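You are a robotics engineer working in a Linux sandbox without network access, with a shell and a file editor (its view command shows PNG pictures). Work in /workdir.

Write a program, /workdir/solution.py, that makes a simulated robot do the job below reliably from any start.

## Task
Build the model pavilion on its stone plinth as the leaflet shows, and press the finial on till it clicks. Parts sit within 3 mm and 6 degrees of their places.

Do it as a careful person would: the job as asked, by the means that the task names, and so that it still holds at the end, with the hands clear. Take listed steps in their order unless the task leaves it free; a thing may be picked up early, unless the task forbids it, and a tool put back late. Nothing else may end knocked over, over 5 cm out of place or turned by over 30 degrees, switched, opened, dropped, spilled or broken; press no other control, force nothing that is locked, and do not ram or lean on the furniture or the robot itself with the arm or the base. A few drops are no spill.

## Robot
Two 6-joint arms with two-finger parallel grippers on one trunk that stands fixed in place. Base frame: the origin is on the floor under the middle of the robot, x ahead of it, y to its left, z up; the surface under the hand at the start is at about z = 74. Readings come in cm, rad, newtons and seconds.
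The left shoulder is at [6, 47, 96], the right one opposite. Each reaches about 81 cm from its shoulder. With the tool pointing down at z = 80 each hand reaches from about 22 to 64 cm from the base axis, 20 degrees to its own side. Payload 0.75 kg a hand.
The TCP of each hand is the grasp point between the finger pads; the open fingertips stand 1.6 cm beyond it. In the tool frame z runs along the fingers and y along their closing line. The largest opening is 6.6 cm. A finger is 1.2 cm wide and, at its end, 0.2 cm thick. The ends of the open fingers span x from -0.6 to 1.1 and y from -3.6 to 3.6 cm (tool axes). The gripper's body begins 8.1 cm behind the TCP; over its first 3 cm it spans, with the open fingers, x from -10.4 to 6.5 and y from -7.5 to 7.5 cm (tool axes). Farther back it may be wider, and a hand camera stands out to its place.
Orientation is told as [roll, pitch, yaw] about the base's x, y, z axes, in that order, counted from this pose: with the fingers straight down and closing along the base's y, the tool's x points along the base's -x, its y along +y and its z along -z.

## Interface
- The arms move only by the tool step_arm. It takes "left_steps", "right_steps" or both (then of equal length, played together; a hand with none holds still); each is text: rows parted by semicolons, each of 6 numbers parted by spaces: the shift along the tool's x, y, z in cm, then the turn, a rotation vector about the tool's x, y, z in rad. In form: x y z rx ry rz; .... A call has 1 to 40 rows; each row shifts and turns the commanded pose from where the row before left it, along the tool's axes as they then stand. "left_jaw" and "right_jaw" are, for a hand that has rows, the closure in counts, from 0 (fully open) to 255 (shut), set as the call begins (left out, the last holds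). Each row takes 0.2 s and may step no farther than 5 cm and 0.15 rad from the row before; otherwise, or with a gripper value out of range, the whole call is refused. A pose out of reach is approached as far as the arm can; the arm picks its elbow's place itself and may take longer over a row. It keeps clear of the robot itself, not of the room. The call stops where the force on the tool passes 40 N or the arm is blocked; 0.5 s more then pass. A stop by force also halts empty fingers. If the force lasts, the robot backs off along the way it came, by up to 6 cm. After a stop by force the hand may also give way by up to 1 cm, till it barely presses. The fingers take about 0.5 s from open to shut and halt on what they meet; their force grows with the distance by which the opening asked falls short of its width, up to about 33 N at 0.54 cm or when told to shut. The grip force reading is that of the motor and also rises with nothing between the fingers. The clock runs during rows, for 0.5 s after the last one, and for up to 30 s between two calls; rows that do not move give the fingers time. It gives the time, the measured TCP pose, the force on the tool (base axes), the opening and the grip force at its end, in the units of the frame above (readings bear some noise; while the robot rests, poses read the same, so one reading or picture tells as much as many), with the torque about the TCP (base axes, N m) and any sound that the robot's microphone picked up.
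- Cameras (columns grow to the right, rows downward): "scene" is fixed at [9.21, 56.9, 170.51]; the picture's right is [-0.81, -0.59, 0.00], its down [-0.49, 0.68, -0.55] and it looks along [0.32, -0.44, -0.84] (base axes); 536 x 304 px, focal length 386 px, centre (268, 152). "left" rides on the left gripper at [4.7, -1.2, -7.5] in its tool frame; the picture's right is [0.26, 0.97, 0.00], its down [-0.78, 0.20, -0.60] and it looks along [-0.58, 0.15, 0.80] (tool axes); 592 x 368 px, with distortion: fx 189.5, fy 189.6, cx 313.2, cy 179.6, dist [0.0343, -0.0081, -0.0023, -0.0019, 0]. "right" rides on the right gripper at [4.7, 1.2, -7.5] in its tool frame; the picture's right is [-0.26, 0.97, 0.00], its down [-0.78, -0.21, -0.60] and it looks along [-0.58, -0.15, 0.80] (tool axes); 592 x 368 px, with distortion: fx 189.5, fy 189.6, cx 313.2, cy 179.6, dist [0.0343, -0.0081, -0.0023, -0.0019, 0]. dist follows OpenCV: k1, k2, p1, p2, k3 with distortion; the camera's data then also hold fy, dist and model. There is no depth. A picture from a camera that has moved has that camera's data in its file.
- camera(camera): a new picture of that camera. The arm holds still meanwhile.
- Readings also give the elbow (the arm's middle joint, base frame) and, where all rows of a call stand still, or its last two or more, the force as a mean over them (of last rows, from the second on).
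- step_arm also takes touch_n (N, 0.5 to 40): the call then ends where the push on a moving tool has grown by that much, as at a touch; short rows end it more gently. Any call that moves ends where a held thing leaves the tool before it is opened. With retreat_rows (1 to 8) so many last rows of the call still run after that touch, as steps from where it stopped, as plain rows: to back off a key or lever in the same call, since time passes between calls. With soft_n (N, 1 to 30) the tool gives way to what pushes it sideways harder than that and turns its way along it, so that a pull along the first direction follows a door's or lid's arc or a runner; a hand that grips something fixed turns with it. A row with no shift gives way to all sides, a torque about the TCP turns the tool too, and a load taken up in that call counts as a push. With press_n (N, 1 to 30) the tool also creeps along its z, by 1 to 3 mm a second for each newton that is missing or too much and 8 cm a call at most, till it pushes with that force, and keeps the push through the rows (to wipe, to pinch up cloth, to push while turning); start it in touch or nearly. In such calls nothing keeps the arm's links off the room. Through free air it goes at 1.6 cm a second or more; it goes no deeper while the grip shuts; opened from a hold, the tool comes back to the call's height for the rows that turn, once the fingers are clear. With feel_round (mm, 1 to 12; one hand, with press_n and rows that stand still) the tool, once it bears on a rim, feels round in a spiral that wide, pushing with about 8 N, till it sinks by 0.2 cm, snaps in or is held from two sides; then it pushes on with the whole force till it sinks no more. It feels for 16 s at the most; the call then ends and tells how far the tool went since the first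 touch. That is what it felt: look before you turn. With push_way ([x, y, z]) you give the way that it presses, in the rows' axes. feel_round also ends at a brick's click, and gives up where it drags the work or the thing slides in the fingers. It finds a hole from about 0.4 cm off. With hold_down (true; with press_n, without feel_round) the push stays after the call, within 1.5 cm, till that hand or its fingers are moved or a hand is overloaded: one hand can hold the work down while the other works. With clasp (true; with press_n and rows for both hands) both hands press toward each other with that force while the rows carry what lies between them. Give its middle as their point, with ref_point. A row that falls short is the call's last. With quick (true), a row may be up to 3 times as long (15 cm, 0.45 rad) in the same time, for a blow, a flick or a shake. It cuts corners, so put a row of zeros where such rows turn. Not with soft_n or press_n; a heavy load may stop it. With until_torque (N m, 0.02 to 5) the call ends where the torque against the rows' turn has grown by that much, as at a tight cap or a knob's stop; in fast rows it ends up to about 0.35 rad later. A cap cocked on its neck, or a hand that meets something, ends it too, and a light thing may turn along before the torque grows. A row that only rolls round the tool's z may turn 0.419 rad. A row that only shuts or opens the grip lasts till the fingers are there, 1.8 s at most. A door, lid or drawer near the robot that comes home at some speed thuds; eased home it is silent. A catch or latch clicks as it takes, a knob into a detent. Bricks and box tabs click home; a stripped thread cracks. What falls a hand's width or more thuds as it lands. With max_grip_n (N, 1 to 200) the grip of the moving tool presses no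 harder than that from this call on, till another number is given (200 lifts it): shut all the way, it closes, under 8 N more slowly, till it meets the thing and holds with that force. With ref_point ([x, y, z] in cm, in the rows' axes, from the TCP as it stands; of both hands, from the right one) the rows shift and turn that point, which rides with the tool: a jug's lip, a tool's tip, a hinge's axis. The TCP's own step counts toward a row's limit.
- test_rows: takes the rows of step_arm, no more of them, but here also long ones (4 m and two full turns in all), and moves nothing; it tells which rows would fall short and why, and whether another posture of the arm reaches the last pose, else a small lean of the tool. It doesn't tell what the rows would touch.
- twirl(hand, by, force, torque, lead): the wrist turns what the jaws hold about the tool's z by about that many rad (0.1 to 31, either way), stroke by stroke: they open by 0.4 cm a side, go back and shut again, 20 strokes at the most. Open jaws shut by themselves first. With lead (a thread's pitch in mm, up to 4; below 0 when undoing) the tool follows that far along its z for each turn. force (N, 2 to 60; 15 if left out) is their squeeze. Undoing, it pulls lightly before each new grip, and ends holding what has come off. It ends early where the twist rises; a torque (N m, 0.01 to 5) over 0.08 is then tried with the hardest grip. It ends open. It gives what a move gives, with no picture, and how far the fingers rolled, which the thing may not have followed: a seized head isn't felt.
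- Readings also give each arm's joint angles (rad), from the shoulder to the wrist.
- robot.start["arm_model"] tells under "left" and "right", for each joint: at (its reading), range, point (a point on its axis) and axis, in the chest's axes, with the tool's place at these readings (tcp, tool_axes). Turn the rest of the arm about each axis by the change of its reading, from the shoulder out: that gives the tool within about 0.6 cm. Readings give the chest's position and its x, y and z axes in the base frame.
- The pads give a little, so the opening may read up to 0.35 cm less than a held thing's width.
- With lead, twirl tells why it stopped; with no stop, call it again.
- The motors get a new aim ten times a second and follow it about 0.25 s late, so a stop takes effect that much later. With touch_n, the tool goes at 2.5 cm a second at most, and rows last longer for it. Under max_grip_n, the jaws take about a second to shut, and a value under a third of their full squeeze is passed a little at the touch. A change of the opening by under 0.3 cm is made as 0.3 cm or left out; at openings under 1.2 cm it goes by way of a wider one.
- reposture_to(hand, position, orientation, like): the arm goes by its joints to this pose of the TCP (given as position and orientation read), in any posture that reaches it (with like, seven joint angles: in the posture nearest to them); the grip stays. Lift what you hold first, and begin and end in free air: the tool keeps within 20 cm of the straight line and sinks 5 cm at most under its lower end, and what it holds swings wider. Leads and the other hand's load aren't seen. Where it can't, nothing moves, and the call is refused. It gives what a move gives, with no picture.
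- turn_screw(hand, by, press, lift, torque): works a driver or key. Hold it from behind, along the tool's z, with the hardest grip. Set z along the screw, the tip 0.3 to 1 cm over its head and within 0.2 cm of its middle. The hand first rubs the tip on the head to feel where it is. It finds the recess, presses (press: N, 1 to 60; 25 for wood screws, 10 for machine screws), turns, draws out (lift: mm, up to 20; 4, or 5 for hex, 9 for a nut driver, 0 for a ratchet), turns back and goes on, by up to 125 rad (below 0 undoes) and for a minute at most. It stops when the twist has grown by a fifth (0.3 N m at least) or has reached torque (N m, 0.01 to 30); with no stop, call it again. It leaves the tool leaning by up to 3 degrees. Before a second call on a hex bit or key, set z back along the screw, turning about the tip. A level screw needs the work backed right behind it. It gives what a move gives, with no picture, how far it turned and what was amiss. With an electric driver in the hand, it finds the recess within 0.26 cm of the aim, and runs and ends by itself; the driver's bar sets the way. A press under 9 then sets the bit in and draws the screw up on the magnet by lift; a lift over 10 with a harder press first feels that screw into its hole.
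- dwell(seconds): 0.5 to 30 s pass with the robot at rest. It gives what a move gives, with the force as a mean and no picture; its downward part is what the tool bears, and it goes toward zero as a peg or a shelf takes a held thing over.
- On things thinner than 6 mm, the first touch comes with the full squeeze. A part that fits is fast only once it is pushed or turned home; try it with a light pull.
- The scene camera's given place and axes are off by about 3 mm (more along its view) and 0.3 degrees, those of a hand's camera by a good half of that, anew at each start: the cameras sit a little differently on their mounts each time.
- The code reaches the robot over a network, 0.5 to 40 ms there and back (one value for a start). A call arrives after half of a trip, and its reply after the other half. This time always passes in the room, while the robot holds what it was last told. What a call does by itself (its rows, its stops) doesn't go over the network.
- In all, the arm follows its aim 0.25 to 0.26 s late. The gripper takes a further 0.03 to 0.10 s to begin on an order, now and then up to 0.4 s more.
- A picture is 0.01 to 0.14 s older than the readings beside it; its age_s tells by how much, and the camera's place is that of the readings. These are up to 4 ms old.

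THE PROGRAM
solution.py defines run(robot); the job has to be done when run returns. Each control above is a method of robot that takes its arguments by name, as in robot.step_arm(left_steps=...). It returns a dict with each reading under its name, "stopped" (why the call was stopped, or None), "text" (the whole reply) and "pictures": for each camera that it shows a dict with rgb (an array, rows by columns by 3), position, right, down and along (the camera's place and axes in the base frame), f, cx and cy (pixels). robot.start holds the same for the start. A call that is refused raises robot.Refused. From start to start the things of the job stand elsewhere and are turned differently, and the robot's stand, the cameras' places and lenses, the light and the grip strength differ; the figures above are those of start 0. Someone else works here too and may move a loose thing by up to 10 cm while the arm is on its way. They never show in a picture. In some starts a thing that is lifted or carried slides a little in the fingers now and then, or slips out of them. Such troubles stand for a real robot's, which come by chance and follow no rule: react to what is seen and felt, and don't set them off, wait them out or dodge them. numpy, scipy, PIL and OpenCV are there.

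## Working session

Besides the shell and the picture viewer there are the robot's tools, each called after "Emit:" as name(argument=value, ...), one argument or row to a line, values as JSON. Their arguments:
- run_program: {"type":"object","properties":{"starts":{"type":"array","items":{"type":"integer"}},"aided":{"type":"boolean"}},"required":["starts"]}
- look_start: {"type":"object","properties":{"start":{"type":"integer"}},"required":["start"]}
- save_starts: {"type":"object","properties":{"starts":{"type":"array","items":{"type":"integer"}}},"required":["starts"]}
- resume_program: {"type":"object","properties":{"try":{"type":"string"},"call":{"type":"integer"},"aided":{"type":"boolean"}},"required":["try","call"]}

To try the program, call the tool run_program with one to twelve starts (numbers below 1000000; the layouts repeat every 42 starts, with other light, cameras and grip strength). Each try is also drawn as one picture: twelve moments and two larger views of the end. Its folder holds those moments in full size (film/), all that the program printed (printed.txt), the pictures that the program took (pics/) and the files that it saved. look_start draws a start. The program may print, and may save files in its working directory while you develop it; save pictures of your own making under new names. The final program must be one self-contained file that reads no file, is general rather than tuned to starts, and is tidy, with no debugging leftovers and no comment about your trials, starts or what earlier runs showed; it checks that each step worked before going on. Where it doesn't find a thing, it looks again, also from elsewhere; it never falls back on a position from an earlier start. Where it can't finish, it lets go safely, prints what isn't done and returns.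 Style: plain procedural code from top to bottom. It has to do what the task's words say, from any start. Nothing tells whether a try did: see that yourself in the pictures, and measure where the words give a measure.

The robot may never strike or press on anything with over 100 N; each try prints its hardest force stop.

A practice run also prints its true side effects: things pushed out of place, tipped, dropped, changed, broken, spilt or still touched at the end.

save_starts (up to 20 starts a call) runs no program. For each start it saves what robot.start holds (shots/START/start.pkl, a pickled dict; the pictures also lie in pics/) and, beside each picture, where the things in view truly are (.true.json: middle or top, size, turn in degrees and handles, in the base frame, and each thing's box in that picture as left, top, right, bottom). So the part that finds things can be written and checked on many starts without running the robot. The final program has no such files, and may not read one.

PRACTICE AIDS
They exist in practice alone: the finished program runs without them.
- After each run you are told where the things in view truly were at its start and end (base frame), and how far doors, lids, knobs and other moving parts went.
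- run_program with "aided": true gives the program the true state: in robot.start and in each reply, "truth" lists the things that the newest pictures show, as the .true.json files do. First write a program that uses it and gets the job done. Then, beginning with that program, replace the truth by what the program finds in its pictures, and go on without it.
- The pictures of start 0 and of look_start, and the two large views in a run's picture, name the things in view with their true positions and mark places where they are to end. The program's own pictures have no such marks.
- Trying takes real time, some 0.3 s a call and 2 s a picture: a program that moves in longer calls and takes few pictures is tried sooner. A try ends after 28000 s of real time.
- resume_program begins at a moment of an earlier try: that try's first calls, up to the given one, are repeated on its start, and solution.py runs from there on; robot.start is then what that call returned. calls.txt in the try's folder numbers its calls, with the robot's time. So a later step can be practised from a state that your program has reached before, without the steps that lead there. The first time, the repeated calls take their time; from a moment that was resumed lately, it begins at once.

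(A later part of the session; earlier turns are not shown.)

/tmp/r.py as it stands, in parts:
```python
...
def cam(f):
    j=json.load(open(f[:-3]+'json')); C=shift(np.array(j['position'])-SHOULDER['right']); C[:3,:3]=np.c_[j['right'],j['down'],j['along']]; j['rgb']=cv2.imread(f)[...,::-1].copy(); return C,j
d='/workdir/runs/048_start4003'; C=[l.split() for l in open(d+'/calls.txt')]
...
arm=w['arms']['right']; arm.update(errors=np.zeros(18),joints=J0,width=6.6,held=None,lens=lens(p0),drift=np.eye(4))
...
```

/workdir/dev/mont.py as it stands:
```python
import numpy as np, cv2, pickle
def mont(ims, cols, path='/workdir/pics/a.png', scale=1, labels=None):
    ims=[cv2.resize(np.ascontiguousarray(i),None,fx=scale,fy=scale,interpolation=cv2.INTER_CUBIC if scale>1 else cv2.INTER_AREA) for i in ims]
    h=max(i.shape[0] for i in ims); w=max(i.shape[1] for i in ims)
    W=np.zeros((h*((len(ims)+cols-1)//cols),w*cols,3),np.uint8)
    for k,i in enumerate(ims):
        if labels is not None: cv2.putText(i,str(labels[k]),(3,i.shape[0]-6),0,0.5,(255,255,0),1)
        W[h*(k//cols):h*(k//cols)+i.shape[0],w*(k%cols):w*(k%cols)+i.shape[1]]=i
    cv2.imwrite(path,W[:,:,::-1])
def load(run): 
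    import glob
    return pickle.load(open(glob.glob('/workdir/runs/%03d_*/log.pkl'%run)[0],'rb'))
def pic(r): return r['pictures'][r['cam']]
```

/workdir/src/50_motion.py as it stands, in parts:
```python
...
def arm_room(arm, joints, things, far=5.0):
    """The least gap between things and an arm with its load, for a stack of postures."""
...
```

```bash
cd /workdir; cat src/10_head*; cat src/20_solids*; cat dev/lab.py; cat dev/build.sh
```

```text
"""Builds the model pavilion on its plinth with two arms and their hand cameras.

Each arm is first calibrated against the plinth. Every part is then found by its colour and shape,
measured by fitting its edges in the pictures, gripped so that its place can be reached (by way of
the other hand if need be), measured again over its place, lowered in and checked. A part that has
been moved or dropped is sought again, and each storey is looked over before the next is begun.
Lengths are in cm, angles in rad, and poses are 4 x 4 matrices in the base frame.
"""
import contextlib
import functools
import itertools
import re

import cv2
import numpy as np
from scipy.ndimage import uniform_filter
from scipy.optimize import least_squares
from scipy.spatial import ConvexHull
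from scipy.spatial.distance import cdist
from scipy.spatial.transform import Rotation

HANDS = ('left', 'right')
OTHER = {'left': 'right', 'right': 'left'}
SIDE = {'left': 1, 'right': -1}
TABLE_Z = 74.0
WIDE_OPEN = 6.6
X, Y, Z = np.eye(3)
QUARTER = np.pi / 2


# ---------------------------------------------------------------- poses

def shift(position):
    """The pose, or stack of poses, that shifts by position."""
    position = np.asarray(position, float)
    pose = np.tile(np.eye(4), position.shape[:-1] + (1, 1))
    pose[..., :3, 3] = position
    return pose


def spin(axis, angle):
    """The pose, or stack of poses, that turns about axis by angle."""
    cross = np.zeros((4, 4))
    cross[[2, 0, 1], [1, 2, 0]] = axis
    cross = cross - cross.T
    angle = np.asarray(angle, float)[..., None, None]
    return np.eye(4) + np.sin(angle) * cross + (1 - np.cos(angle)) * (cross @ cross)


def random_turns(count, random):
    poses = shift(np.zeros((count, 3)))
    poses[:, :3, :3] = Rotation.random(count, random).as_matrix()
    return poses


def inverse(pose):
    return np.linalg.inv(pose)


def carry(pose, points):
    """Points given in the frame of pose, told in the outer frame."""
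    return points @ np.swapaxes(pose[..., :3, :3], -1, -2) + pose[..., None, :3, 3]


def nudged(pose, step):
    """The pose shifted by step[:3] and turned about its own origin by step[3:]."""
    moved = pose.copy()
    moved[:3, :3] = Rotation.from_rotvec(step[3:]).as_matrix() @ pose[:3, :3]
    moved[:3, 3] += step[:3]
    return moved


def difference(goal, pose):
    """The step that nudges pose into goal."""
    turn = Rotation.from_matrix(goal[:3, :3] @ pose[:3, :3].T).as_rotvec()
    return np.r_[goal[:3, 3] - pose[:3, 3], turn]


def yaw_of(pose):
    return np.arctan2(pose[1, 0], pose[0, 0])


def length(vectors):
    return np.linalg.norm(vectors, axis=-1)


def dot(first, second):
    return (first * second).sum(-1)


def unit(vectors):
    return vectors / np.maximum(length(vectors), 1e-9)[..., None]


def ramp(values, low, high):
    return np.clip((values - low) / (high - low), 0, 1)


# ---------------------------------------------------------------- arm kinematics

SHOULDER = {'left': np.array([6.0, 47.0, 96.0]), 'right': np.array([6.0, -47.0, 96.0])}
UPPER_ARM, FOREARM, HAND_LENGTH, ELBOW_OFFSET = 30.585, 30.0, 19.975, 0.19595
CAMERA_MOUNT = {'left': nudged(np.eye(4), [4.68, -1.26, -7.6, -0.5451, -0.4180, 1.2624]),
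                'right': nudged(np.eye(4), [4.71, 1.26, -7.5, -0.4475, -0.5824, 1.7567])}


def forward(joints):
    """The tool's pose relative to the shoulder."""
    waist, shoulder, elbow, roll, pitch, twist = np.moveaxis(joints, -1, 0)
    return (spin(Z, waist) @ spin(Y, shoulder + ELBOW_OFFSET) @ shift(UPPER_ARM * Z)
            @ spin(Y, elbow - ELBOW_OFFSET) @ shift(FOREARM * Z)
            @ spin(Z, roll) @ spin(Y, pitch) @ spin(Z, twist) @ shift(HAND_LENGTH * Z))


def backward(tool):
    """Joint angles for a tool pose relative to the shoulder; the arm is straight where it is too short."""
    wrist = tool[..., :3, 3] - HAND_LENGTH * tool[..., :3, 2]
    cosine = (length(wrist) ** 2 - UPPER_ARM ** 2 - FOREARM ** 2) / (2 * UPPER_ARM * FOREARM)
    bend = np.arccos(np.clip(cosine, -1, 1))
    waist = np.arctan2(wrist[..., 1], wrist[..., 0])
    lean = (np.arctan2(length(wrist[..., :2]), wrist[..., 2])
            - np.arctan2(FOREARM * np.sin(bend), UPPER_ARM + FOREARM * np.cos(bend)))
    rest = spin(Y, -lean - bend) @ spin(Z, -waist) @ tool
    return np.stack([waist, lean - ELBOW_OFFSET, bend + ELBOW_OFFSET,
                     np.arctan2(rest[..., 1, 2], rest[..., 0, 2]), np.arccos(np.clip(rest[..., 2, 2], -1, 1)),
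                     np.arctan2(rest[..., 2, 1], -rest[..., 2, 0])], -1)


def shoulder_pose(hand, errors):
    return nudged(shift(SHOULDER[hand]), errors[12:])


def true_tool(hand, errors, joints):
    """The tool's true pose at these joint readings; errors holds those of joints, camera mount and base."""
    return shoulder_pose(hand, errors) @ forward(joints + errors[:6])


def camera_mount(hand, errors):
    return nudged(CAMERA_MOUNT[hand], errors[6:12])


def camera_pose(hand, errors, joints):
    return true_tool(hand, errors, joints) @ camera_mount(hand, errors)


def tool_pose(arm, joints=None):
    return arm['drift'] @ true_tool(arm['hand'], arm['errors'], arm['joints'] if joints is None else joints)


def joints_for(arm, tool):
    """The joint readings at which the tool truly has this pose."""
    return backward(inverse(arm['drift'] @ shoulder_pose(arm['hand'], arm['errors'])) @ tool) - arm['errors'][:6]


# ---------------------------------------------------------------- shapes

COLOURS = ('red', 'green', 'yellow', 'stone', 'tan', 'gold', 'black')
CREASE, ROUND, RIM = range(3)


def square(half_x, half_y=None):
    return np.array([[1, 1], [-1, 1], [-1, -1], [1, -1]]) * [half_x, half_y or half_x]


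def circle(radius, corners=24):
    angles = np.arange(corners) * 2 * np.pi / corners
    return radius * np.c_[np.cos(angles), np.sin(angles)]


def at_height(polygon, z):
    return np.c_[polygon, np.full(len(polygon), z)]


def edge_samples(start, end, face_a, face_b, sort, colour, rough):
    """Rows of: point, direction, the normals of both faces, sort, colour, and the model's roughness."""
    count = max(1, round(length(end - start) / max(0.3, length(end - start) / 24)))
    return [np.r_[start + (end - start) * (k + 0.5) / count, unit(end - start), face_a, face_b,
                  sort, COLOURS.index(colour), rough] for k in range(count)]


def solid(colour, points, rough=0.0):
    """The convex body around these points, with its faces and samples of its edges."""
    hull = ConvexHull(points)
    edges = []
    for a, (corners, neighbours) in enumerate(zip(hull.simplices, hull.neighbors)):
        for k, b in enumerate(neighbours):
            face_a, face_b = hull.equations[a, :3], hull.equations[b, :3]
            if a < b and face_a @ face_b < 0.9999:
                start, end = points[np.delete(corners, k)]
                edges += edge_samples(start, end, face_a, face_b, ROUND if face_a @ face_b > 0.6 else CREASE,
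                                      colour, rough)
    return {'colour': colour, 'points': points[hull.vertices], 'edges': np.array(edges),
            'faces': np.unique(hull.equations.round(6), axis=0)}


def prism(colour, polygon, bottom, top, rough=0.0):
    return solid(colour, np.r_[at_height(polygon, bottom), at_height(polygon, top)], rough)


def turned(colour, profile, rough=0.0):
    """A convex body of revolution from (height, radius) pairs."""
    return solid(colour, np.vstack([at_height(circle(radius), z) for z, radius in profile]), rough)


def rim(colour, polygon, z, facing=1, sort=RIM):
    """Samples of the edge of an opening in a level face; one that is not dark inside counts as a crease."""
    corners = at_height(polygon, z)
    return [row for start, end in zip(corners, np.roll(corners, -1, 0))
            for row in edge_samples(start, end, facing * Z, unit(np.cross(Z, end - start)), sort, colour, 0.0)]


def body_gaps(body, points):
    """How far points lie outside a convex body, at least."""
    box = length(np.maximum(np.maximum(body['points'].min(0) - points, points - body['points'].max(0)), 0))
    planes = (points @ body['faces'][:, :3].T + body['faces'][:, 3]).max(-1)
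    return np.where(planes > 0, np.maximum(planes, box), planes)


def thinned(points, spacing):
    return points[np.unique((points / spacing).round(), axis=0, return_index=True)[1]]


def shape(solids, rims=(), edges=None):
    """A thing made of convex bodies, with the edges that show on its outside."""
    if edges is None:
        edges = np.vstack([body['edges'] for body in solids])
    for face, next_face in ((6, 9), (9, 6)):
        beside = edges[:, :3] + 0.02 * edges[:, face:face + 3] - 0.01 * edges[:, next_face:next_face + 3]
        edges = edges[np.min([body_gaps(body, beside) for body in solids], 0) >= 0]
    points = np.vstack([body['points'] for body in solids])
    middle = (points.min(0) + points.max(0)) / 2
    return {'solids': solids, 'edges': np.vstack([edges, *rims]), 'points': points, 'middle': middle,
            'radius': length(points - middle).max(),
            'probes': thinned(np.vstack([points] + [body['edges'][:, :3] for body in solids]), 1.2)}


def gaps(points, things, far=6.0):
    """How far points lie outside these things, up to far."""
    flat = points.reshape(-1, 3)
    gap = (np.zeros(points.shape[:-1]) + far).ravel()
    squares = (flat ** 2).sum(1)
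    for thing in things:
        middle = middle_of(thing)
        near = np.flatnonzero(squares - 2 * flat @ middle + middle @ middle < (gap + thing['shape']['radius']) ** 2)
        local = (flat[near] - thing['pose'][:3, 3]) @ thing['pose'][:3, :3]
        for body in thing['shape']['solids'] if len(near) else ():
            gap[near] = np.minimum(gap[near], body_gaps(body, local))
    return gap.reshape(points.shape[:-1])


import os; os.environ["OPENBLAS_NUM_THREADS"]=os.environ["OMP_NUM_THREADS"]="1"
import sys,glob,pickle,time,os
sys.path.insert(0,'/workdir/dev')
from mont import *
for f in sorted(glob.glob('/workdir/src/[0-9]*.py')): exec(compile(open(f).read(),f,'exec'))
np.set_printoptions(linewidth=200,suppress=True,precision=3)
def read_joints(r,h):
    T=shift(np.array(r[h+'_position'])-SHOULDER[h]); T[:3,:3]=Rotation.from_euler('xyz',r[h+'_orientation']).as_matrix()@np.diag([-1.,1,-1])
    return backward(T)
X14=pickle.load(open('/workdir/dev/X14.pkl','rb'))
def oldview(r):
    h=r['cam']; p=pic(r); arm={'hand':h,'errors':X14[h],'joints':read_joints(r['read'],h),'lens':lens(p),'drift':np.eye(4)}
    v=make_view(p,tool_pose(arm)@camera_mount(h,X14[h]),finger_mask(arm,r['read'][h+'_width'])); v['rgb']=p['rgb']; v['arm']=arm; v['blockers']=[]
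    return v
def overlay(v,things,scene=None,size=(440,330),match=True,zoom=None,at=None):
    scene=scene or things
    rgb=(255*(v['light']/65535)**(1/2.2)).astype(np.uint8)
    P,ok=project(v,carry(things[0]['pose'],things[0]['shape']['points']) if at is None else at)
    P=np.clip(P,0,v['size']); lo,hi=P.min(0)-8,P.max(0)+8; c=(lo+hi)/2; k=zoom or min(7,(np.array(size)/(hi-lo)).min())
    o=np.array(size)/2-k*c
    im=cv2.warpAffine(rgb,np.c_[k*np.eye(2),o],size,flags=cv2.INTER_CUBIC)
    for t in things:
        e=outline(v,t,scene); off,s=match_edges(v,e,3)
        for p,b,r,d,g in zip(e['pixels'],e['border'],e['rim'],off,s):
            col=((0,255,255) if b or r else (60,60,255)) if g and abs(d)<1 else ((255,0,255) if b or r else (160,160,160))
            cv2.circle(im,tuple((16*(k*p+o)).astype(int)),16,col,-1,cv2.LINE_AA,4)
    return im
def ray(v,uv):
    K=np.array([[v['focal'][0],0,v['centre'][0]],[0,v['focal'][1],v['centre'][1]],[0,0,1]])
    n=cv2.undistortPoints(np.array(uv,float).reshape(-1,1,2),K,v['distortion']).ravel()
    return unit(v['pose'][:3,:3]@np.r_[n,1])
def tri(obs):
    A=0;b=0
    for v,uv in obs:
        d=ray(v,uv); M=np.eye(3)-np.outer(d,d); A=A+M; b=b+M@v['pose'][:3,3]
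    return np.linalg.solve(A,b)
def fit_shape(views,build,par,poses,extra=(),slack=(.3,.3,.02,.002,.002,.05),its=6,sd=0.3,vs=(.04,.04,.04,.002,.002,.002)):
    """joint fit of shape parameters, poses and views"""
    names=list(par); x=np.array([par[n] for n in names],float); x0=x.copy()
    things=[{'shape':build(**par),'pose':p} for p in poses]; scene=things+list(extra)
    fit(views,[([t],np.diag(slack)) for t in things],scene,(10,6,4),vs)
    n=len(x); N=n+6*len(things)+6*len(views); tot=np.zeros(N)
    from scipy.spatial import cKDTree
    for it in range(its):
        span=[6,4,3,3,2,2,2,2,2,2][it]; sh=build(**dict(zip(names,x)))
        for t in things: t['shape']=sh
        D=[]
        key=lambda E:np.c_[E[:,:3],E[:,6:9]+E[:,9:12]]
        for k in range(n):
            E2=build(**dict(zip(names,x+1e-3*np.eye(n)[k])))['edges']; d,i=cKDTree(key(E2)).query(key(sh['edges']))
            D.append(np.where((d<0.02)[:,None],(E2[i,:3]-sh['edges'][:,:3])/1e-3,0))
        D=np.array(D); Js=[];ms=[]
        for vi,v in enumerate(views):
            for ti,t in enumerate(things):
                e=outline(v,t,scene); off,s=match_edges(v,e,span); P=e['points'][s]
                pull=np.stack([((project(v,P+0.001*a)[0]-e['pixels'][s])*e['normals'][s]).sum(1)/0.001 for a in np.eye(3)],1)
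                J=np.zeros((len(P),N)); J[:,:n]=np.einsum('kij,ij->ik',D[:,e['index'][s]]@t['pose'][:3,:3].T,pull)*sd
                J[:,n+6*ti:n+6*ti+6]=np.c_[pull,np.cross(P-t['pose'][:3,3],pull)]*slack
                o=n+6*len(things)+6*vi; J[:,o:o+6]=-np.c_[pull,np.cross(P-v['pose'][:3,3],pull)]*vs
                Js.append(J);ms.append(off[s])
        sp=.15+.15*span; J=np.vstack(Js)/sp; m=np.concatenate(ms)/sp; st=np.zeros(N)
        for soft in (6,3,2,2):
            w=1/(1+((m-J@st)/soft)**2); H=(J.T*w)@J+np.eye(N); st=np.linalg.solve(H,(J.T*w)@m-tot)
        tot+=st; x=x+st[:n]*sd
        for ti,t in enumerate(things): t['pose']=nudged(t['pose'],st[n+6*ti:n+6*ti+6]*slack)
        for vi,v in enumerate(views): o=n+6*len(things)+6*vi; v['pose']=nudged(v['pose'],st[o:o+6]*vs)
    er=np.sqrt(np.diag(np.linalg.inv(H)))[:n]*sd
    print(', '.join('%s=%.3f(%.3f)'%a for a in zip(names,x,er)),'med px %.2f'%(np.median(abs(m-J@st))*sp),'agree',[round(float(agreement(views,t,scene)),2) for t in things],things[0]['pose'][:3,3])
    return things
def place_at(x,y,z,yaw): return shift([x,y,z])@spin(Z,np.radians(yaw))

def dress(o,seen=None):
    seen=set() if seen is None else seen
    if id(o) in seen: return o
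    if isinstance(o,dict):
        seen.add(id(o))
        for v in list(o.values()): dress(v,seen)
        if 'kind' in o and 'pose' in o: o['shape']=SHAPES[o['kind']]
    elif isinstance(o,(list,tuple)):
        for v in o: dress(v,seen)
    return o
def log(run,start='*'):
    return __import__('lg').load(run,start)
def rgb_of(e): return cv2.imdecode(e['reply']['pictures'][e['kw']['camera']]['rgb'],1)
def view_of(e,world=None):
    w=dress(e['world']); h=e['kw']['camera']; p=dict(e['reply']['pictures'][h],rgb=rgb_of(e))
    if world:
        for k in HANDS: w['arms'][k]['errors']=world['arms'][k]['errors']
    class R:
        def camera(s,camera): return {'pictures':{h:p}}
    v=look(dict(w,robot=R()),w['arms'][h]); v['rgb']=p['rgb']; v['n']=e['n']; return v
def shots(L): return [e for e in L if e['op']=='camera']
def notes(L,a=0,b=1e9):
    for e in L:
        if e['op']=='note' and a<=e['n']<=b: print(e['n'],e['text'])
def note(*a): print(*a)
def resurvey(L,G):
    """runs survey again on logged pictures"""
    S=shots(L); w=dress(pickle.loads(pickle.dumps(S[0]['world']))); w['things']=[]
    S=[e for e in S if len(e['world']['things'])<3][:20]
    V=[view_of(e,w) for e in S]; first=[v for v,e in zip(V,S) if not e['world']['things']]
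    keep={k:G[k] for k in ('overview','views_around','park')}
    G['overview']=lambda *a:list(first); G['park']=lambda *a:None
    G['views_around']=lambda w,arm,*a:[v for v in V[len(first):] if v['hand']==arm['hand']]
    ok=survey(w,0); G.update(keep)
    return ok,w,V
G=globals()
def eul(T): return Rotation.from_matrix(T[:3,:3]).as_euler('xyz',True)
def surveyed(st):
    w,V=dress(pickle.load(open('/workdir/dev/sv%d.pkl'%st,'rb')))
    for v in V:
        n=colours_in(v)
        v.update(light=n['light'],maps=n['maps'],blind=v['blind'])
    return w,V
SV=[14,3,11,31,38,35,22]
def layout(st): 
    w=dress(pickle.load(open('/workdir/dev/layouts.pkl','rb'))[st])
    for a in w['arms'].values(): a['joints']=DRAWN_IN.copy()
    w['plinth']['seen']=UPRIGHT; w['front']=min(carry(t['pose'],t['shape']['points'])[:,0].min() for t in w['things'])
    return w
if os.path.exists('/workdir/pics/a.png'): os.remove('/workdir/pics/a.png')

MM=np.array([10,10,10,1000,1000,1000])
def upgrade(w):
    rack=[t for t in w['things'] if t['kind']=='rack']
    for t in w['things']:
        if 'site' in t: continue
        if 'place' in t: t['site']='plinth'
        elif t['kind']=='rack': t.update(site='rack',place=UPRIGHT)
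        elif rack and not among(t,[a['held'] for a in w['arms'].values()]):
            for k,p in IN_RACK:
                if k==t['kind'] and length((rack[0]['pose']@p-t['pose'])[:3,3])<1: t.update(site='rack',place=p)
    return w
def replayed(L,n,count=2):
    """the world before the measurement whose first picture is call n, with a robot that gives its pictures"""
    S=[e for e in shots(L) if e['n']>=n][:count]; w=fixed_places(upgrade(dress(pickle.loads(pickle.dumps(S[-1]["world"])))))
    P={e['kw']['camera']:dict(e['reply']['pictures'][e['kw']['camera']],rgb=rgb_of(e)) for e in S}
    class R:
        def camera(s,camera): return {'pictures':P}
    w['robot']=R(); return w,[w['arms'][e['kw']['camera']] for e in S]
def fixed_places(w):
    for t in w['things']:
        if t.get('site')=='plinth' and t['kind'] in ('large roof','lantern','small roof'):
            t['place']=t['place'].copy(); t['place'][2,3]={'large roof':11.9,'lantern':16.3,'small roof':19.4}[t['kind']]
    return w
def spied(f,*a):
    V=[]; _l=G['look']
    def look(w,a):
        v=_l(w,a); V.append(v); return v
    G['look']=look
    try: r=f(*a)
    finally: G['look']=_l
    return r,V
def truths(e,word): return [t for t in e['reply'].get('truth',[]) if word in str(t.get('name') or t.get('thing'))]
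#!/bin/bash
# build.sh [extra files]: development build; build.sh final: clean build
cd /workdir
if [ "$1" = final ]; then cat src/[0-9]*.py | grep -Ev '^ *note\(' | sed -e :a -e '/^\n*$/{$d;N;ba' -e '}' > solution.py; else cat src/[0-9]*.py dev/tail.py "$@" > solution.py; fi
python3 -c "exec(open('solution.py').read())" && wc -l solution.py
```

```bash
cd /workdir/dev; sed -i "s/C=shift(np.array(j\['position'\])-SHOULDER\['right'\])/C=shift(np.array(j['position'])-SHOULDER['left' if 'left' in f else 'right'])/" /tmp/r.py; time python3 /tmp/r2.py
```

```text
[0.691 0.495 1.978 2.837 0.687 2.261] [0.534 0.626 1.743 2.349 0.893 1.2  ] [ 0.042  1.009  0.967  0.892  1.539 -1.982]
[[-0.256 -0.776 -0.577  4.704]
 [ 0.967 -0.206 -0.153  1.273]
 [ 0.    -0.596  0.803 -7.476]
 [ 0.     0.     0.     1.   ]]
[[ 0.256 -0.776 -0.577  4.704]
 [ 0.967  0.206  0.153 -1.273]
 [-0.    -0.596  0.803 -7.476]
 [ 0.     0.     0.     1.   ]]
l 0.84 l 0.59 l 0.54 l 0.55 r 0.87 r 0.58 r 0.65 r 0.55 l 0.83 l 0.85 l 0.84 l 0.8 l 0.0 r 0.82 r 0.83 r 0.87 r 0.88 r 0.0 r 0.91 r 0.91 r 0.77 r 0.84 r 0.26 l 0.89 l 0.75 l 0.9 l 0.86 l 0.88 True
[ 0.015  0.013  0.002 -0.01  -0.041 -0.033 -0.109  0.081 -0.062 -0.002  0.    -0.    -0.091 -0.089  0.075  0.    -0.011  0.002]
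[np.float64(0.44), np.float64(-1.09), np.float64(-2.55), np.float64(-1.21), np.float64(0.95)]
[54.734  2.167 74.   ]
889 [ 0.612  0.842  0.702  0.237  1.469 -2.734] 0.8134745513386292 [-0.116 -0.477  0.084 -0.005 -0.001 -0.011] [5.] [5.]
892 [ 1.329  1.064  0.57  -1.017  1.379  1.69 ] 0.784643071385723 [ 0.182 -0.207 -0.016 -0.001 -0.001 -0.011] [5.] [5.]
895 [0.691 0.495 1.978 2.837 0.687 2.261] 0.783457051961824 [-0.223 -0.384  0.069 -0.002 -0.002 -0.013] [-0.059] [0.116]
[[ 0.781  3.425  1.48  46.31  -6.868 86.68   0.125  0.116]
 [-0.076  3.425  1.48  45.776 -6.299 87.036  0.125  0.336]
 [ 0.353  3.425  1.48  46.043 -6.583 86.858  0.125  0.384]
 [ 0.827  3.527  1.    45.997 -7.248 86.707  0.227  0.386]]
real	0m29.860s
user	0m29.702s
sys	0m0.152s
```

```bash
cd /workdir; cat src/30_parts*; sed -n 885,905p runs/048_start4003/calls.txt | cut -c1-300
```

```text
# ---------------------------------------------------------------- the kit

BAY = 5.5
CORNERS = square(BAY)


def eaves(half, z, lift):
    """Samples of a roof's four eaves, which curve up toward the corners."""
    along = np.linspace(-0.9, 0.9, 25)
    line = np.c_[np.full(25, half), half * along, z + lift * np.abs(along) ** 3]
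    return [edge_samples(start, end, 0.05 * turn[:3, 0] + Z, 0.05 * turn[:3, 0] - Z, ROUND, 'yellow', 0.04)[0]
            for turn in spin(Z, QUARTER * np.arange(4))
            for start, end in zip(carry(turn, line), carry(turn, line[1:]))]


def roof(lug, board, sections, lift, crown, rims=()):
    """A roof from the half widths of its lug and board, (height, half width) pairs of its slopes, and its crown."""
    (eave, half), (ridge, _) = sections[0], sections[-1]
    bodies = [prism('green', square(lug), 0, 0.7, 0.1), prism('red', square(board), 0.7, eave), *crown]
    slopes = [solid('yellow', np.r_[at_height(square(wide), low), at_height(square(narrow), high)])
              for (low, wide), (high, narrow) in zip(sections, sections[1:])]
    edges = np.vstack([body['edges'] for body in bodies])
    return shape(bodies + slopes, [*rims, eaves(half, eave, lift)],
                 edges[(edges[:, 2] < eave - 0.1) | (edges[:, 2] > ridge + 0.3)])


SHAPES = {
    'plinth': shape([prism('stone', square(8.2), 0, 2.4), prism('stone', square(2.8, 0.55) - [0, 8.75], 0, 1.6, 0.1),
                     prism('stone', square(2.8, 1.1) - [0, 9.3], 0, 0.8, 0.1)],
                    [rim('stone', opening, 2.4) for opening in
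                     [circle(1.045), square(4.25, 0.35) + [0, BAY], square(0.35, 4.25) + [BAY, 0],
                      square(0.35, 4.25) - [BAY, 0], *(circle(0.845, 16) + corner for corner in CORNERS)]]),
    'leaflet': shape([solid('stone', np.r_[at_height(square(21.2, 0.4), 0),
                                           at_height(square(21.2, 0.4) + [0, 14.7], 25.7)], 0.5)]),
    'rack': shape([prism('tan', square(5.4, 12), 0, 1.8, 0.05)]),
    'table': shape([turned('stone', [(0, 0.92), (0.1, 1.0), (1.35, 1.0), (2.25, 0.7)]),
                    turned('stone', [(2.25, 0.7), (3.05, 1.25)], 0.1), prism('stone', circle(1.88), 3.05, 3.85)]),
    'railing': shape([prism('red', square(4.18, 0.3), 0, 1.5), prism('red', square(4.15, 0.24), 1.5, 3.5),
                      prism('red', square(4.18, 0.3), 3.5, 4.2)]),
    'column': shape([prism('red', circle(0.8), 0, 10.2), turned('tan', [(10.2, 0.345), (11.34, 0.345), (11.5, 0.21)])]),
    'beam': shape([*(prism('gold', square(0.01, 0.62) + [x, 0], 0.17, 1.23, 0.1) for x in (-7.595, 7.595)),
                   prism('green', square(7.585, 0.8), 0, 0.68), prism('green', square(4.635, 0.8), 0, 1.39),
                   *(prism('green', square(0.61, 0.8) + [x, 0], 0, 1.39) for x in (-6.975, 6.975))],
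                  [rim('green', circle(0.433, 16) + [x, 0], z, facing)
                   for x in (-BAY, BAY) for z, facing in ((0.68, 1), (0, -1))]),
    'large roof': roof(4.6, 8.74, [(1.19, 8.75), (2.2, 5.5), (3.9, 2.55)], 0.84,
                       [prism('green', square(2.57), 3.6, 5.2)], [rim('green', square(2.15), 5.2, sort=CREASE)]),
    'lantern': shape([prism('red', square(2.02), 0, 0.75), prism('red', square(2.09), 0.75, 3.8)],
                     [rim('red', square(1.77), 3.8, sort=CREASE)]),
    'small roof': roof(1.7, 5.17, [(1.1, 5.18), (1.9, 3.0), (3.2, 1.0)], 0.56,
                       [prism('green', circle(1.16), 3.0, 4.5),
                        turned('tan', [(4.5, 0.34), (5.22, 0.34), (5.4, 0.21)])]),
    'finial': shape([turned('gold', [(0, 0.88), (0.39, 1.145), (1.26, 1.145), (1.93, 0.47)]),
                     turned('gold', [(1.93, 0.47), (2.27, 0.665), (2.57, 0.665), (3.49, 0.05)])],
                    [rim('gold', circle(0.38, 12), 0, -1)]),
}
IN_RACK = ([('column', shift([x, y, 0.5])) for x in (-2.8, 2.8) for y in (4.0, 9.6)]
           + [('railing', shift([0, y, 1.0])) for y in (-1.15, -5.65, -10.15)])
BULK = {'column': SHAPES['column']['solids'][0], 'railing': SHAPES['railing']}
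SHAPES['rackful'] = shape(SHAPES['rack']['solids']
                          + [solid('red', carry(place, BULK[kind]['points'])) for kind, place in IN_RACK])


def make_thing(kind, pose):
    return {'kind': kind, 'shape': SHAPES[kind], 'pose': pose}


def middle_of(thing):
    return thing['pose'][:3, :3] @ thing['shape']['middle'] + thing['pose'][:3, 3]


def among(thing, things):
    return any(thing is other for other in things)


def without(things, *left_out):
    return [thing for thing in things if not among(thing, left_out)]


def rests(kind, turns):
    """The poses in which a thing, turned in each of these ways, lies with its middle over the table's origin."""
    poses = np.array([turn @ shift(-SHAPES[kind]['middle']) for turn in turns])
    poses[:, 2, 3] += TABLE_Z - carry(poses, SHAPES[kind]['points'])[..., 2].min(1)
    return poses


UPRIGHT, OVERTURNED = spin(X, [0, np.pi])
RESTING = {kind: spin(X, np.radians(tilts)) for kind, tilts in {
    'table': (0, 70, 180), 'railing': (0, 90), 'column': (0, 90), 'beam': (0,), 'large roof': (0,),
    'lantern': (0, 90), 'small roof': (0,), 'finial': (0, 90),
    'plinth': (0,), 'rackful': (0,), 'leaflet': (0,)}.items()}
LOOK_ALIKES = {kind: shift(height * Z) @ turns @ shift(-height * Z) for kind, height, turns in (
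    ('plinth', 0, spin(Z, QUARTER * np.arange(4))),
    ('table', 2.3, [UPRIGHT, OVERTURNED]),
    ('railing', 2.1, [UPRIGHT, OVERTURNED]),
    ('column', 5.1, [UPRIGHT, OVERTURNED]),
    ('beam', 0.7, spin(X, QUARTER * np.arange(4))),
    ('lantern', 1.9, np.r_[spin(X, QUARTER * np.arange(4)), spin(Y, [-QUARTER, QUARTER])]),
    ('finial', 1.1, spin(Y, np.arange(6) * np.pi / 3)))}
OPENINGS = {  # points in notches, between bars and on panes, and the sides from which they show
    'railing': np.array([[[x, 0, z], side] for x in np.linspace(-3.5, 3.5, 29) for z in (2.8, 3.05)
                         for side in (Y, -Y)]),
    'beam': np.array([[[end + x, y, 1.3], side] for end in (-BAY, BAY) for x in (-0.4, 0, 0.4) for y in (-0.7, 0.7)
                      for side in (Y, -Y)]),
    'lantern': np.array([[2.09 * side + along * np.cross(Z, side) + 2.95 * Z, side]
                         for along in (-1.1, -0.37, 0.37, 1.1) for side in (X, Y, -X, -Y)])}


# ---------------------------------------------------------------- the hands

FINGER_SECTIONS = np.array([  # z, x from, x to, y from and y to, counted from the fingertip's inner edge
    [1.6, -0.15, 0.87, 0.0, 0.2], [-4.2, -2.2, 2.2, 0.45, 2.2], [-5.0, -2.5, 3.0, 0.5, 2.4],
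    [-6.2, -2.5, 3.0, 0.6, 2.5], [-8.0, -2.0, 2.0, 0.6, 2.5]])
FINGER = [np.array([[x, y, z] for z, *spans in pair for x in spans[:2] for y in spans[2:]])
          for pair in zip(FINGER_SECTIONS, FINGER_SECTIONS[1:])]
SHAPES['finger'] = shape([solid('black', corners) for corners in FINGER])
SHAPES['far finger'] = shape([solid('black', corners * [1, -1, 1]) for corners in FINGER])
SHAPES['palm'] = shape([prism('black', square(2.6, 7.5), -10.2, -7), prism('black', square(3.4), -23, -10),
                        prism('black', square(4, 2.3) - [7, 0], -13.6, -8.4),
                        prism('black', square(2, 2.5) + [4.5, 0], -11, -8)])
SHAPES['forearm'] = shape([prism('black', square(3.2), 0, FOREARM)])
SHAPES['room'] = shape([prism('black', square(120), 0, TABLE_Z), prism('black', square(20, 64) - [2.7, 0], 0, 84.5),
                        prism('black', square(20, 80) + [99, 0], 0, 90),
                        *(prism('black', circle(radius, 8) + place[:2], 84, top)
                          for place in SHOULDER.values() for radius, top in ((10.5, 88.5), (7, 100)))])
SHAPES['unseen'] = shape([prism('black', square(120), 0, TABLE_Z + 12)])
ROOM = make_thing('room', np.eye(4))
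PALM_BALLS = np.array([[x, y, -8.9, 2.6] for x in (-1, 1) for y in (-5.8, -2.9, 0, 2.9, 5.8)]
                      + [[x, y, z, radius] for x, z, radius in ((-8.4, -11, 3.3), (4.9, -8.8, 2.1)) for y in (-1, 1)]
                      + [[0, 0, z, 4.6] for z in (-13, -16.5, -20)] + [[-5, 0, -12, 2.2]])


def hand_balls(opening):
    """Centres, in the tool frame, and radii of balls that cover a hand, more amply toward the wrist."""
    balls = []
    for z in (1.48, 1.0, 0.3, -0.6, -1.6, -2.8, -4.2, -5.6):
        back, front, inner, outer = (np.interp(-z, -FINGER_SECTIONS[:, 0], span) for span in FINGER_SECTIONS.T[1:])
        radius = (outer - inner) / 2
        balls += [[x, side * (inner + outer) / 2, z, radius + inner, side / 2]
                  for x in np.linspace(back + radius, front - radius, 3) for side in (1, -1)]
    balls = np.r_[balls, np.pad(PALM_BALLS, ((0, 0), (0, 1)))]
    return balls[:, :3] + np.multiply.outer(opening, np.outer(balls[:, 4], Y)), balls[:, 3]


def hand_things(tool, opening):
    return [make_thing('finger', tool @ shift(Y * opening / 2)),
            make_thing('far finger', tool @ shift(-Y * opening / 2)), make_thing('palm', tool)]


def elbow_pose(arm, joints):
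    waist, shoulder, elbow = np.moveaxis(joints + arm['errors'][:6], -1, 0)[:3]
    return (shift(SHOULDER[arm['hand']]) @ spin(Z, waist) @ spin(Y, shoulder + ELBOW_OFFSET) @ shift(UPPER_ARM * Z)
            @ spin(Y, elbow - ELBOW_OFFSET))


def arm_things(arm, joints=None):
    """An arm's hand and forearm, as things that are in the way."""
    joints = arm['joints'] if joints is None else joints
    return hand_things(tool_pose(arm, joints), arm['width']) + [make_thing('forearm', elbow_pose(arm, joints))]


885 1290.5 s reposture_to
886 1298.3 s step_arm
887 1299.0 s reposture_to
888 1305.6 s step_arm
889 1305.6 s camera
890 1306.4 s reposture_to
891 1313.9 s step_arm
892 1314.0 s camera
893 1314.7 s reposture_to
894 1323.3 s step_arm
895 1323.3 s camera
896 1326.6 s reposture_to
897 1330.0 s step_arm
898 1330.9 s reposture_to
899 1338.6 s step_arm
900 1338.6 s camera
901 1340.0 s step_arm
902 1341.6 s step_arm
903 1343.1 s step_arm
904 1345.0 s step_arm
905 1346.0 s step_arm
```

```bash
cd /workdir/dev; cat >> /tmp/r2.py <<'E'
arm['drift']=np.eye(4)
for wd in (0,1,2,2.6,3.5,6.6):
    arm['width']=wd; print('width',wd,arm_room(arm,arm['joints'][None],pav))
print([n for n in N if 860<n<896])
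E
python3 /tmp/r2.py | tail -8; grep -n "travel(\|vantages(\|route(\|arm_room(\|hand_room(" ../src/*.py
```

```text
 [ 0.827  3.527  1.    45.997 -7.248 86.707  0.227  0.386]]
width 0 [2.619]
width 1 [2.179]
width 2 [1.739]
width 2.6 [1.476]
width 3.5 [1.1]
width 6.6 [-0.059]
[861, 862, 870, 871, 877, 881, 884, 889, 892, 895]
../src/50_motion.py:31:def hand_room(tools, opening, things, far=5.0):
../src/50_motion.py:36:def arm_room(arm, joints, things, far=5.0):
../src/50_motion.py:40:    room = np.minimum(hand_room(tools, arm['width'], things, far), gaps(forearm, things, far + 4).min(-1) - 4)
../src/50_motion.py:157:def route(world, arm, goal):
../src/50_motion.py:163:    end_room, end_places = arm_room(arm, ends, things, 3), tool_pose(arm, ends)[:, :3, 3]
../src/50_motion.py:169:        return np.linalg.norm(np.maximum(wanted - arm_room(arm, path, things, 3), 0) / np.maximum(wanted, 1), 6)
../src/50_motion.py:187:def travel(world, arm, goal, opening=None, alone=True):
../src/50_motion.py:191:    postures = route(world, arm, goal)
../src/50_motion.py:290:        travel(world, arm, DRAWN_IN, alone=False)
../src/50_motion.py:305:def vantages(world, arm, target, near, far, things):
../src/50_motion.py:315:    return joints[arm_room(arm, joints, things, 3) > 2.5]
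../src/60_search.py:249:            if travel(world, arm, joints, WIDE_OPEN):
../src/60_search.py:256:    postures = vantages(world, arm, target, near, far, [ROOM] + world['things'])
../src/60_search.py:262:            if travel(world, arm, joints, WIDE_OPEN)]
../src/70_grasps.py:46:    return grasps[hand_room(grasps, width_in(kind, grasps) + 0.3, [make_thing(kind, UPRIGHT)]) > 0.1]
../src/70_grasps.py:69:        room[able] = np.minimum(room[able], np.where(reached, arm_room(empty, joints, things, 1), -1))
../src/75_handling.py:132:    room = hand_room(tool, np.minimum(opening + spare, WIDE_OPEN), surroundings(world, arm), 0.6)
../src/75_handling.py:141:    if not travel(world, arm, joints_for(arm, expected @ grasp @ BACKED_OFF), WIDE_OPEN):
../src/75_handling.py:175:              + ramp(-arm_room(giver, joints_for(giver, poses @ inverse(giver['grip'])), things), -5, -2)[:, None])
../src/75_handling.py:177:    if np.isinf(totals.min()) or not travel(world, giver, joints_for(giver, poses[where] @ inverse(giver['grip']))):
../src/75_handling.py:180:            and travel(world, taker, joints_for(taker, part['pose'] @ grasps[which] @ BACKED_OFF), WIDE_OPEN)):
../src/75_handling.py:193:    if not (travel(world, arm, joints_for(arm, shift(3 * Z) @ pose @ inverse(arm['grip'])))
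../src/80_steps.py:120:    best = (arm_room(arm, joints[:, 0], things, 1.5) + 10 * (levels > 1)).argmax()
../src/80_steps.py:121:    return (travel(world, arm, joints[best, max(levels[best] - 1, 1)]) and grip_unchanged(world, arm)
../src/80_steps.py:133:    postures = np.vstack([vantages(world, watcher, part['pose'][:3, 3], near, 1.4 * near, things)[:12]
../src/80_steps.py:149:    return any(travel(world, watcher, joints, WIDE_OPEN, alone=False) for joints in sorted(postures, key=doubt)[:4])
../src/80_steps.py:336:    if np.isinf(costs.min()) or not travel(world, arm, joints_for(arm, part['pose'] @ ready @ BACKED_OFF), 0):
../src/80_steps.py:422:            and travel(world, arm, joints_for(arm, plinth['pose'] @ grasp @ BACKED_OFF), WIDE_OPEN)
```

```bash
cd /workdir; cat src/75_handling*
```

```text
# ---------------------------------------------------------------- measuring from close by

IN_HAND = np.diag([0.4, 0.15, 0.4, 0.035, 0.1, 0.035])
BY_KNOB = np.diag([0.4, 0.15, 0.4, 0.13, 0.13, 0.13])
LYING = np.diag([0.5, 0.5, 0.04, 0.015, 0.015, 0.075])
SEATED = np.diag([0.05, 0.05, 0.02, 0.006, 0.006, 0.01])
LET_GO = np.diag([0.27, 0.27, 0.2, 0.045, 0.045, 0.06])
SWAYING = np.diag([0.15, 0.15, 0.02, 0, 0, 0.015])
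NEAR_SPANS = (14, 10, 7, 4, 3, 2, 2)


def on_site(world, site):
    """The plinth or the rack, and then the parts that sit on it."""
    return sorted((thing for thing in world['things'] if thing.get('site') == site),
                  key=lambda thing: thing['place'][2, 3])


def site_groups(world, site):
    """Takes all parts of a site to sit as they were last seen to, and tells in what groups they may be off."""
    base, *parts = on_site(world, site)
    for part in parts:
        part['pose'] = base['pose'] @ part.get('seen', part['place'])
    aloft = [part for part in parts if part['place'][2, 3] > 10]
    return [([base] + parts, 0.25 * ON_TABLE)] + [(aloft, SWAYING)] * bool(aloft) + [([part], SEATED) for part in parts]


def in_hand(arm):
    """A held part as a group: it may slide and turn between the pads."""
    tool, part = tool_pose(arm), arm['held']
    slack = np.kron(np.eye(2), tool[:3, :3]) @ (BY_KNOB if part['kind'] == 'finial' else IN_HAND)
    return [part], slack_at(slack, part['pose'][:3, 3] - carry(tool, PAD[None])[0])


def measure(world, arms, groups, view_slack):
    """Fits things to new views, and the arms' poses with them.

    The first group is sought both far from and near to where it is expected, and what still agrees badly
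    from random starts. Tells how well that group agrees with all views, and the others with each view.
    """
    for arm in arms:
        arm['drift'] = np.eye(4)
        if arm['held']:
            arm['held']['pose'] = tool_pose(arm) @ arm['grip']
    views, scene = [look(world, arm) for arm in arms], world['things']
    part, *others = members_of(groups)
    movers, sought = views + [part] + others, np.r_[0, -len(views):0]
    first = [mover['pose'] for mover in movers]
    start, trials = np.zeros((len(groups) + len(views), 6)), []
    for count in range(14):
        steps, _ = fit(views, groups, scene, NEAR_SPANS[3 * (count % 2):], view_slack, start.ravel())
        good, total = np.transpose([tally([view], others, scene) for view in views])
        shares = np.r_[agreement(views, part, scene), (good + 5) / (total + 5)]
        merit = shares.sum() - 0.08 * length(steps[sought]).sum() - 0.05 * (count > 1)
        note('   trial', count, shares, length(steps[sought]), merit) if count > 1 else 0
        trials.append((merit, shares, steps, [mover['pose'] for mover in movers]))
        _, shares, steps, poses = max(trials, key=lambda trial: trial[0])
        done = count == 13 or (count > 0 and shares.min() > 0.7 - 0.035 * count)
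        for mover, pose in zip(movers, poses if done else first):
            mover['pose'] = pose
        if done:
            break
        start, doubted = steps.copy(), sought[shares < 0.65] if count else [0]
        start[doubted] = world['random'].normal(0, 0.5 * np.sqrt(count), (len(doubted), 6))
    for arm, view, pose in zip(arms, views, first):
        arm['drift'] = view['pose'] @ inverse(pose)
        if arm['held']:
            arm['grip'] = inverse(tool_pose(arm)) @ arm['held']['pose']
    return shares


def still_there(world, arm, groups):
    """Measures the first thing of these groups; if it does not show it is lost, unless a search just confirmed it.

    More is asked of a thing that seems to have moved, and of a beam, half of which agrees when it is off along itself.
    """
    thing = members_of(groups)[0]
    expected, confirmed = thing['pose'], thing.pop('confirmed', False)
    share = measure(world, [arm], groups, 2 * VIEW_SLACK)[0]
    moved = length((thing['pose'] - expected)[:3, 3])
    if share >= (0.6 if thing['kind'] == 'beam' else 0.35) + 0.2 * ramp(moved, 0.25, 0.75):
        return True
    thing['pose'], arm['drift'] = expected, np.eye(4)
    if not confirmed:
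        lose(world, thing)
    return confirmed


def grip_unchanged(world, arm):
    """Measures how a part lies in the hand; tells whether that is much as it was thought to.

    A large change is only believed where the part shows clearly.
    """
    before = arm['grip']
    share = measure(world, [arm], [in_hand(arm)], 0 * VIEW_SLACK)[0]
    unchanged = length(difference(inverse(arm['grip']), inverse(before)) * [1, 1, 1, 4, 4, 4]) < 1
    note('  grip', difference(arm['grip'], before) * [10, 10, 10, 1000, 1000, 1000])
    if share >= (0.5 if unchanged else 0.6):
        return unchanged
    arm['grip'], arm['held']['pose'] = before, tool_pose(arm) @ before
    return True


# ---------------------------------------------------------------- handling

def come_up(world, arm, tool, opening=None):
    """Brings a tool that is backed off from a pose up to it, ever more exactly; tells whether it got there."""
    return (glide(world, arm, tool @ shift(-4 * Z), 0.6, opening) and glide(world, arm, tool @ shift(-2 * Z), 0.3)
            and glide(world, arm, tool, 0.17))


def close_on(world, arm, part, grasp):
    """Comes up to a part and grips it; backs off if the fingers are blocked or do not feel its proper width."""
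    width, opening = width_in(part['kind'], grasp), opening_for(part['kind'], grasp)
    if come_up(world, arm, part['pose'] @ grasp, opening):
        play(world, arm, [], 5, 0)
        if abs(arm['width'] + PAD_GIVE - width) < (0.11 if part['kind'] == 'beam' else 0.38):
            arm.update(held=part, grip=inverse(tool_pose(arm)) @ part['pose'], tried=np.zeros(3))
            arm['grip'][1, 3] = inverse(grasp)[1, 3]
            return True
    let_go(world, arm, opening)
    return False


def back_off(world, arm, tool):
    glide(world, arm, shift(0.2 * Z) @ tool @ shift(-2 * Z), 1)
    glide(world, arm, shift(0.3 * Z) @ tool @ BACKED_OFF, 1)


def let_go(world, arm, opening):
    """Opens the fingers this wide, or wider where there is room, and backs off."""
    tool, spare = tool_pose(arm), np.array([0, 0.7, 1.4])
    room = hand_room(tool, np.minimum(opening + spare, WIDE_OPEN), surroundings(world, arm), 0.6)
    arm['held'] = None
    play(world, arm, [], 3, opening + spare[(room + 0.05 * spare).argmax()])
    back_off(world, arm, tool)


def reach_for(world, arm, part, grasp):
    """Brings a hand near its grasp and measures the part from there; tells whether it lies much as expected."""
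    expected = part['pose']
    if not travel(world, arm, joints_for(arm, expected @ grasp @ BACKED_OFF), WIDE_OPEN):
        return False
    groups = [([part], SEATED)] + site_groups(world, 'rack') if 'site' in part else [([part], LYING)]
    if not still_there(world, arm, groups):
        return False
    return length(difference(part['pose'] @ grasp, expected @ grasp) * [1, 1, 1, 8, 8, 8]) < 2


def pick_up(world, plan):
    """Looks at a part from close by, grips it and lifts it."""
    arm, part, grasp = plan['arm'], plan['part'], plan['grasp']
    if not reach_for(world, arm, part, grasp):
        return False
    if not close_on(world, arm, part, grasp):
        if 'site' not in part:
            lose(world, part)
        return False
    part.pop('site', None)
    tool = tool_pose(arm)
    return glide(world, arm, shift(0.6 * Z) @ tool, 1) and glide(world, arm, shift(3 * Z) @ tool, 1)


def hand_over(world, giver, costs):
    """Passes a part to the other hand in the air; costs are those of the grasps that hand may take."""
    taker, part = other_arm(world, giver), giver['held']
    kind, things = part['kind'], [ROOM] + without(world['things'], part)
    order = costs.ravel().argsort()[:12]
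    grasps = (symmetries(kind)[:, None] @ grasps_of(kind)).reshape(-1, 4, 4)[order]
    places = world['random'].uniform([world['front'] + 6, -15, 86], [48, 15, 102], (8000, 3))
    poses = shift(places) @ random_turns(len(places), world['random'])
    ease = hold_costs(giver, kind, poses, inverse(giver['grip']), things)
    ease += 0.03 * (poses[:, 2, 3] - 90) + 0.05 * np.maximum(world['front'] + 14 - poses[:, 0, 3], 0)
    poses, ease = poses[ease.argsort()[:400]], np.sort(ease)[:400]
    totals = (ease[:, None] + hold_costs(taker, kind, poses[:, None], grasps, things) + costs.ravel()[order]
              + ramp(-arm_room(giver, joints_for(giver, poses @ inverse(giver['grip'])), things), -5, -2)[:, None])
    where, which = np.unravel_index(totals.argmin(), totals.shape)
    if np.isinf(totals.min()) or not travel(world, giver, joints_for(giver, poses[where] @ inverse(giver['grip']))):
        return False
    if not (grip_unchanged(world, giver)
            and travel(world, taker, joints_for(taker, part['pose'] @ grasps[which] @ BACKED_OFF), WIDE_OPEN)):
        return False
    if measure(world, [giver, taker], [in_hand(giver)], [0 * VIEW_SLACK, 3 * VIEW_SLACK])[0] < 0.42:
        return False
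    if not close_on(world, taker, part, grasps[which]):
        return False
    let_go(world, giver, giver['width'] + 1.7)
    return True


def put_down(world, arm, pose):
    """Sets a held part on the table."""
    part = arm['held']
    if not (travel(world, arm, joints_for(arm, shift(3 * Z) @ pose @ inverse(arm['grip'])))
            and grip_unchanged(world, arm)):
        return False
    for height in 0.7, -0.1:
        glide(world, arm, shift(height * Z) @ pose @ inverse(arm['grip']), 0.3)
    let_go(world, arm, arm['width'] + 1.7)
    part['pose'] = pose
    return True


def set_aside(world, arm):
    """Lays a held part on a free part of the table, however it can rest there, to be looked at afresh."""
    part = arm['held']
    kind, things = part['kind'], [ROOM] + without(world['things'], part)
    turns = spin(X, QUARTER * np.arange(4)) if kind == 'beam' else RESTING[kind]
    stops = (stops_for(world, kind, turns, things)[:, None] @ symmetries(kind)).reshape(-1, 4, 4)
    for rise in shift(np.outer([0, 0, 0.5, 1, 2, 3, 5, 8], Z)):
        costs = hold_costs(arm, kind, rise @ stops, inverse(arm['grip']), things, GRACE)
        costs += world['random'].uniform(0, 0.5, len(stops))
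        if np.isfinite(costs.min()) and put_down(world, arm, rise @ stops[costs.argmin()]):
            lose(world, part)
            break
```

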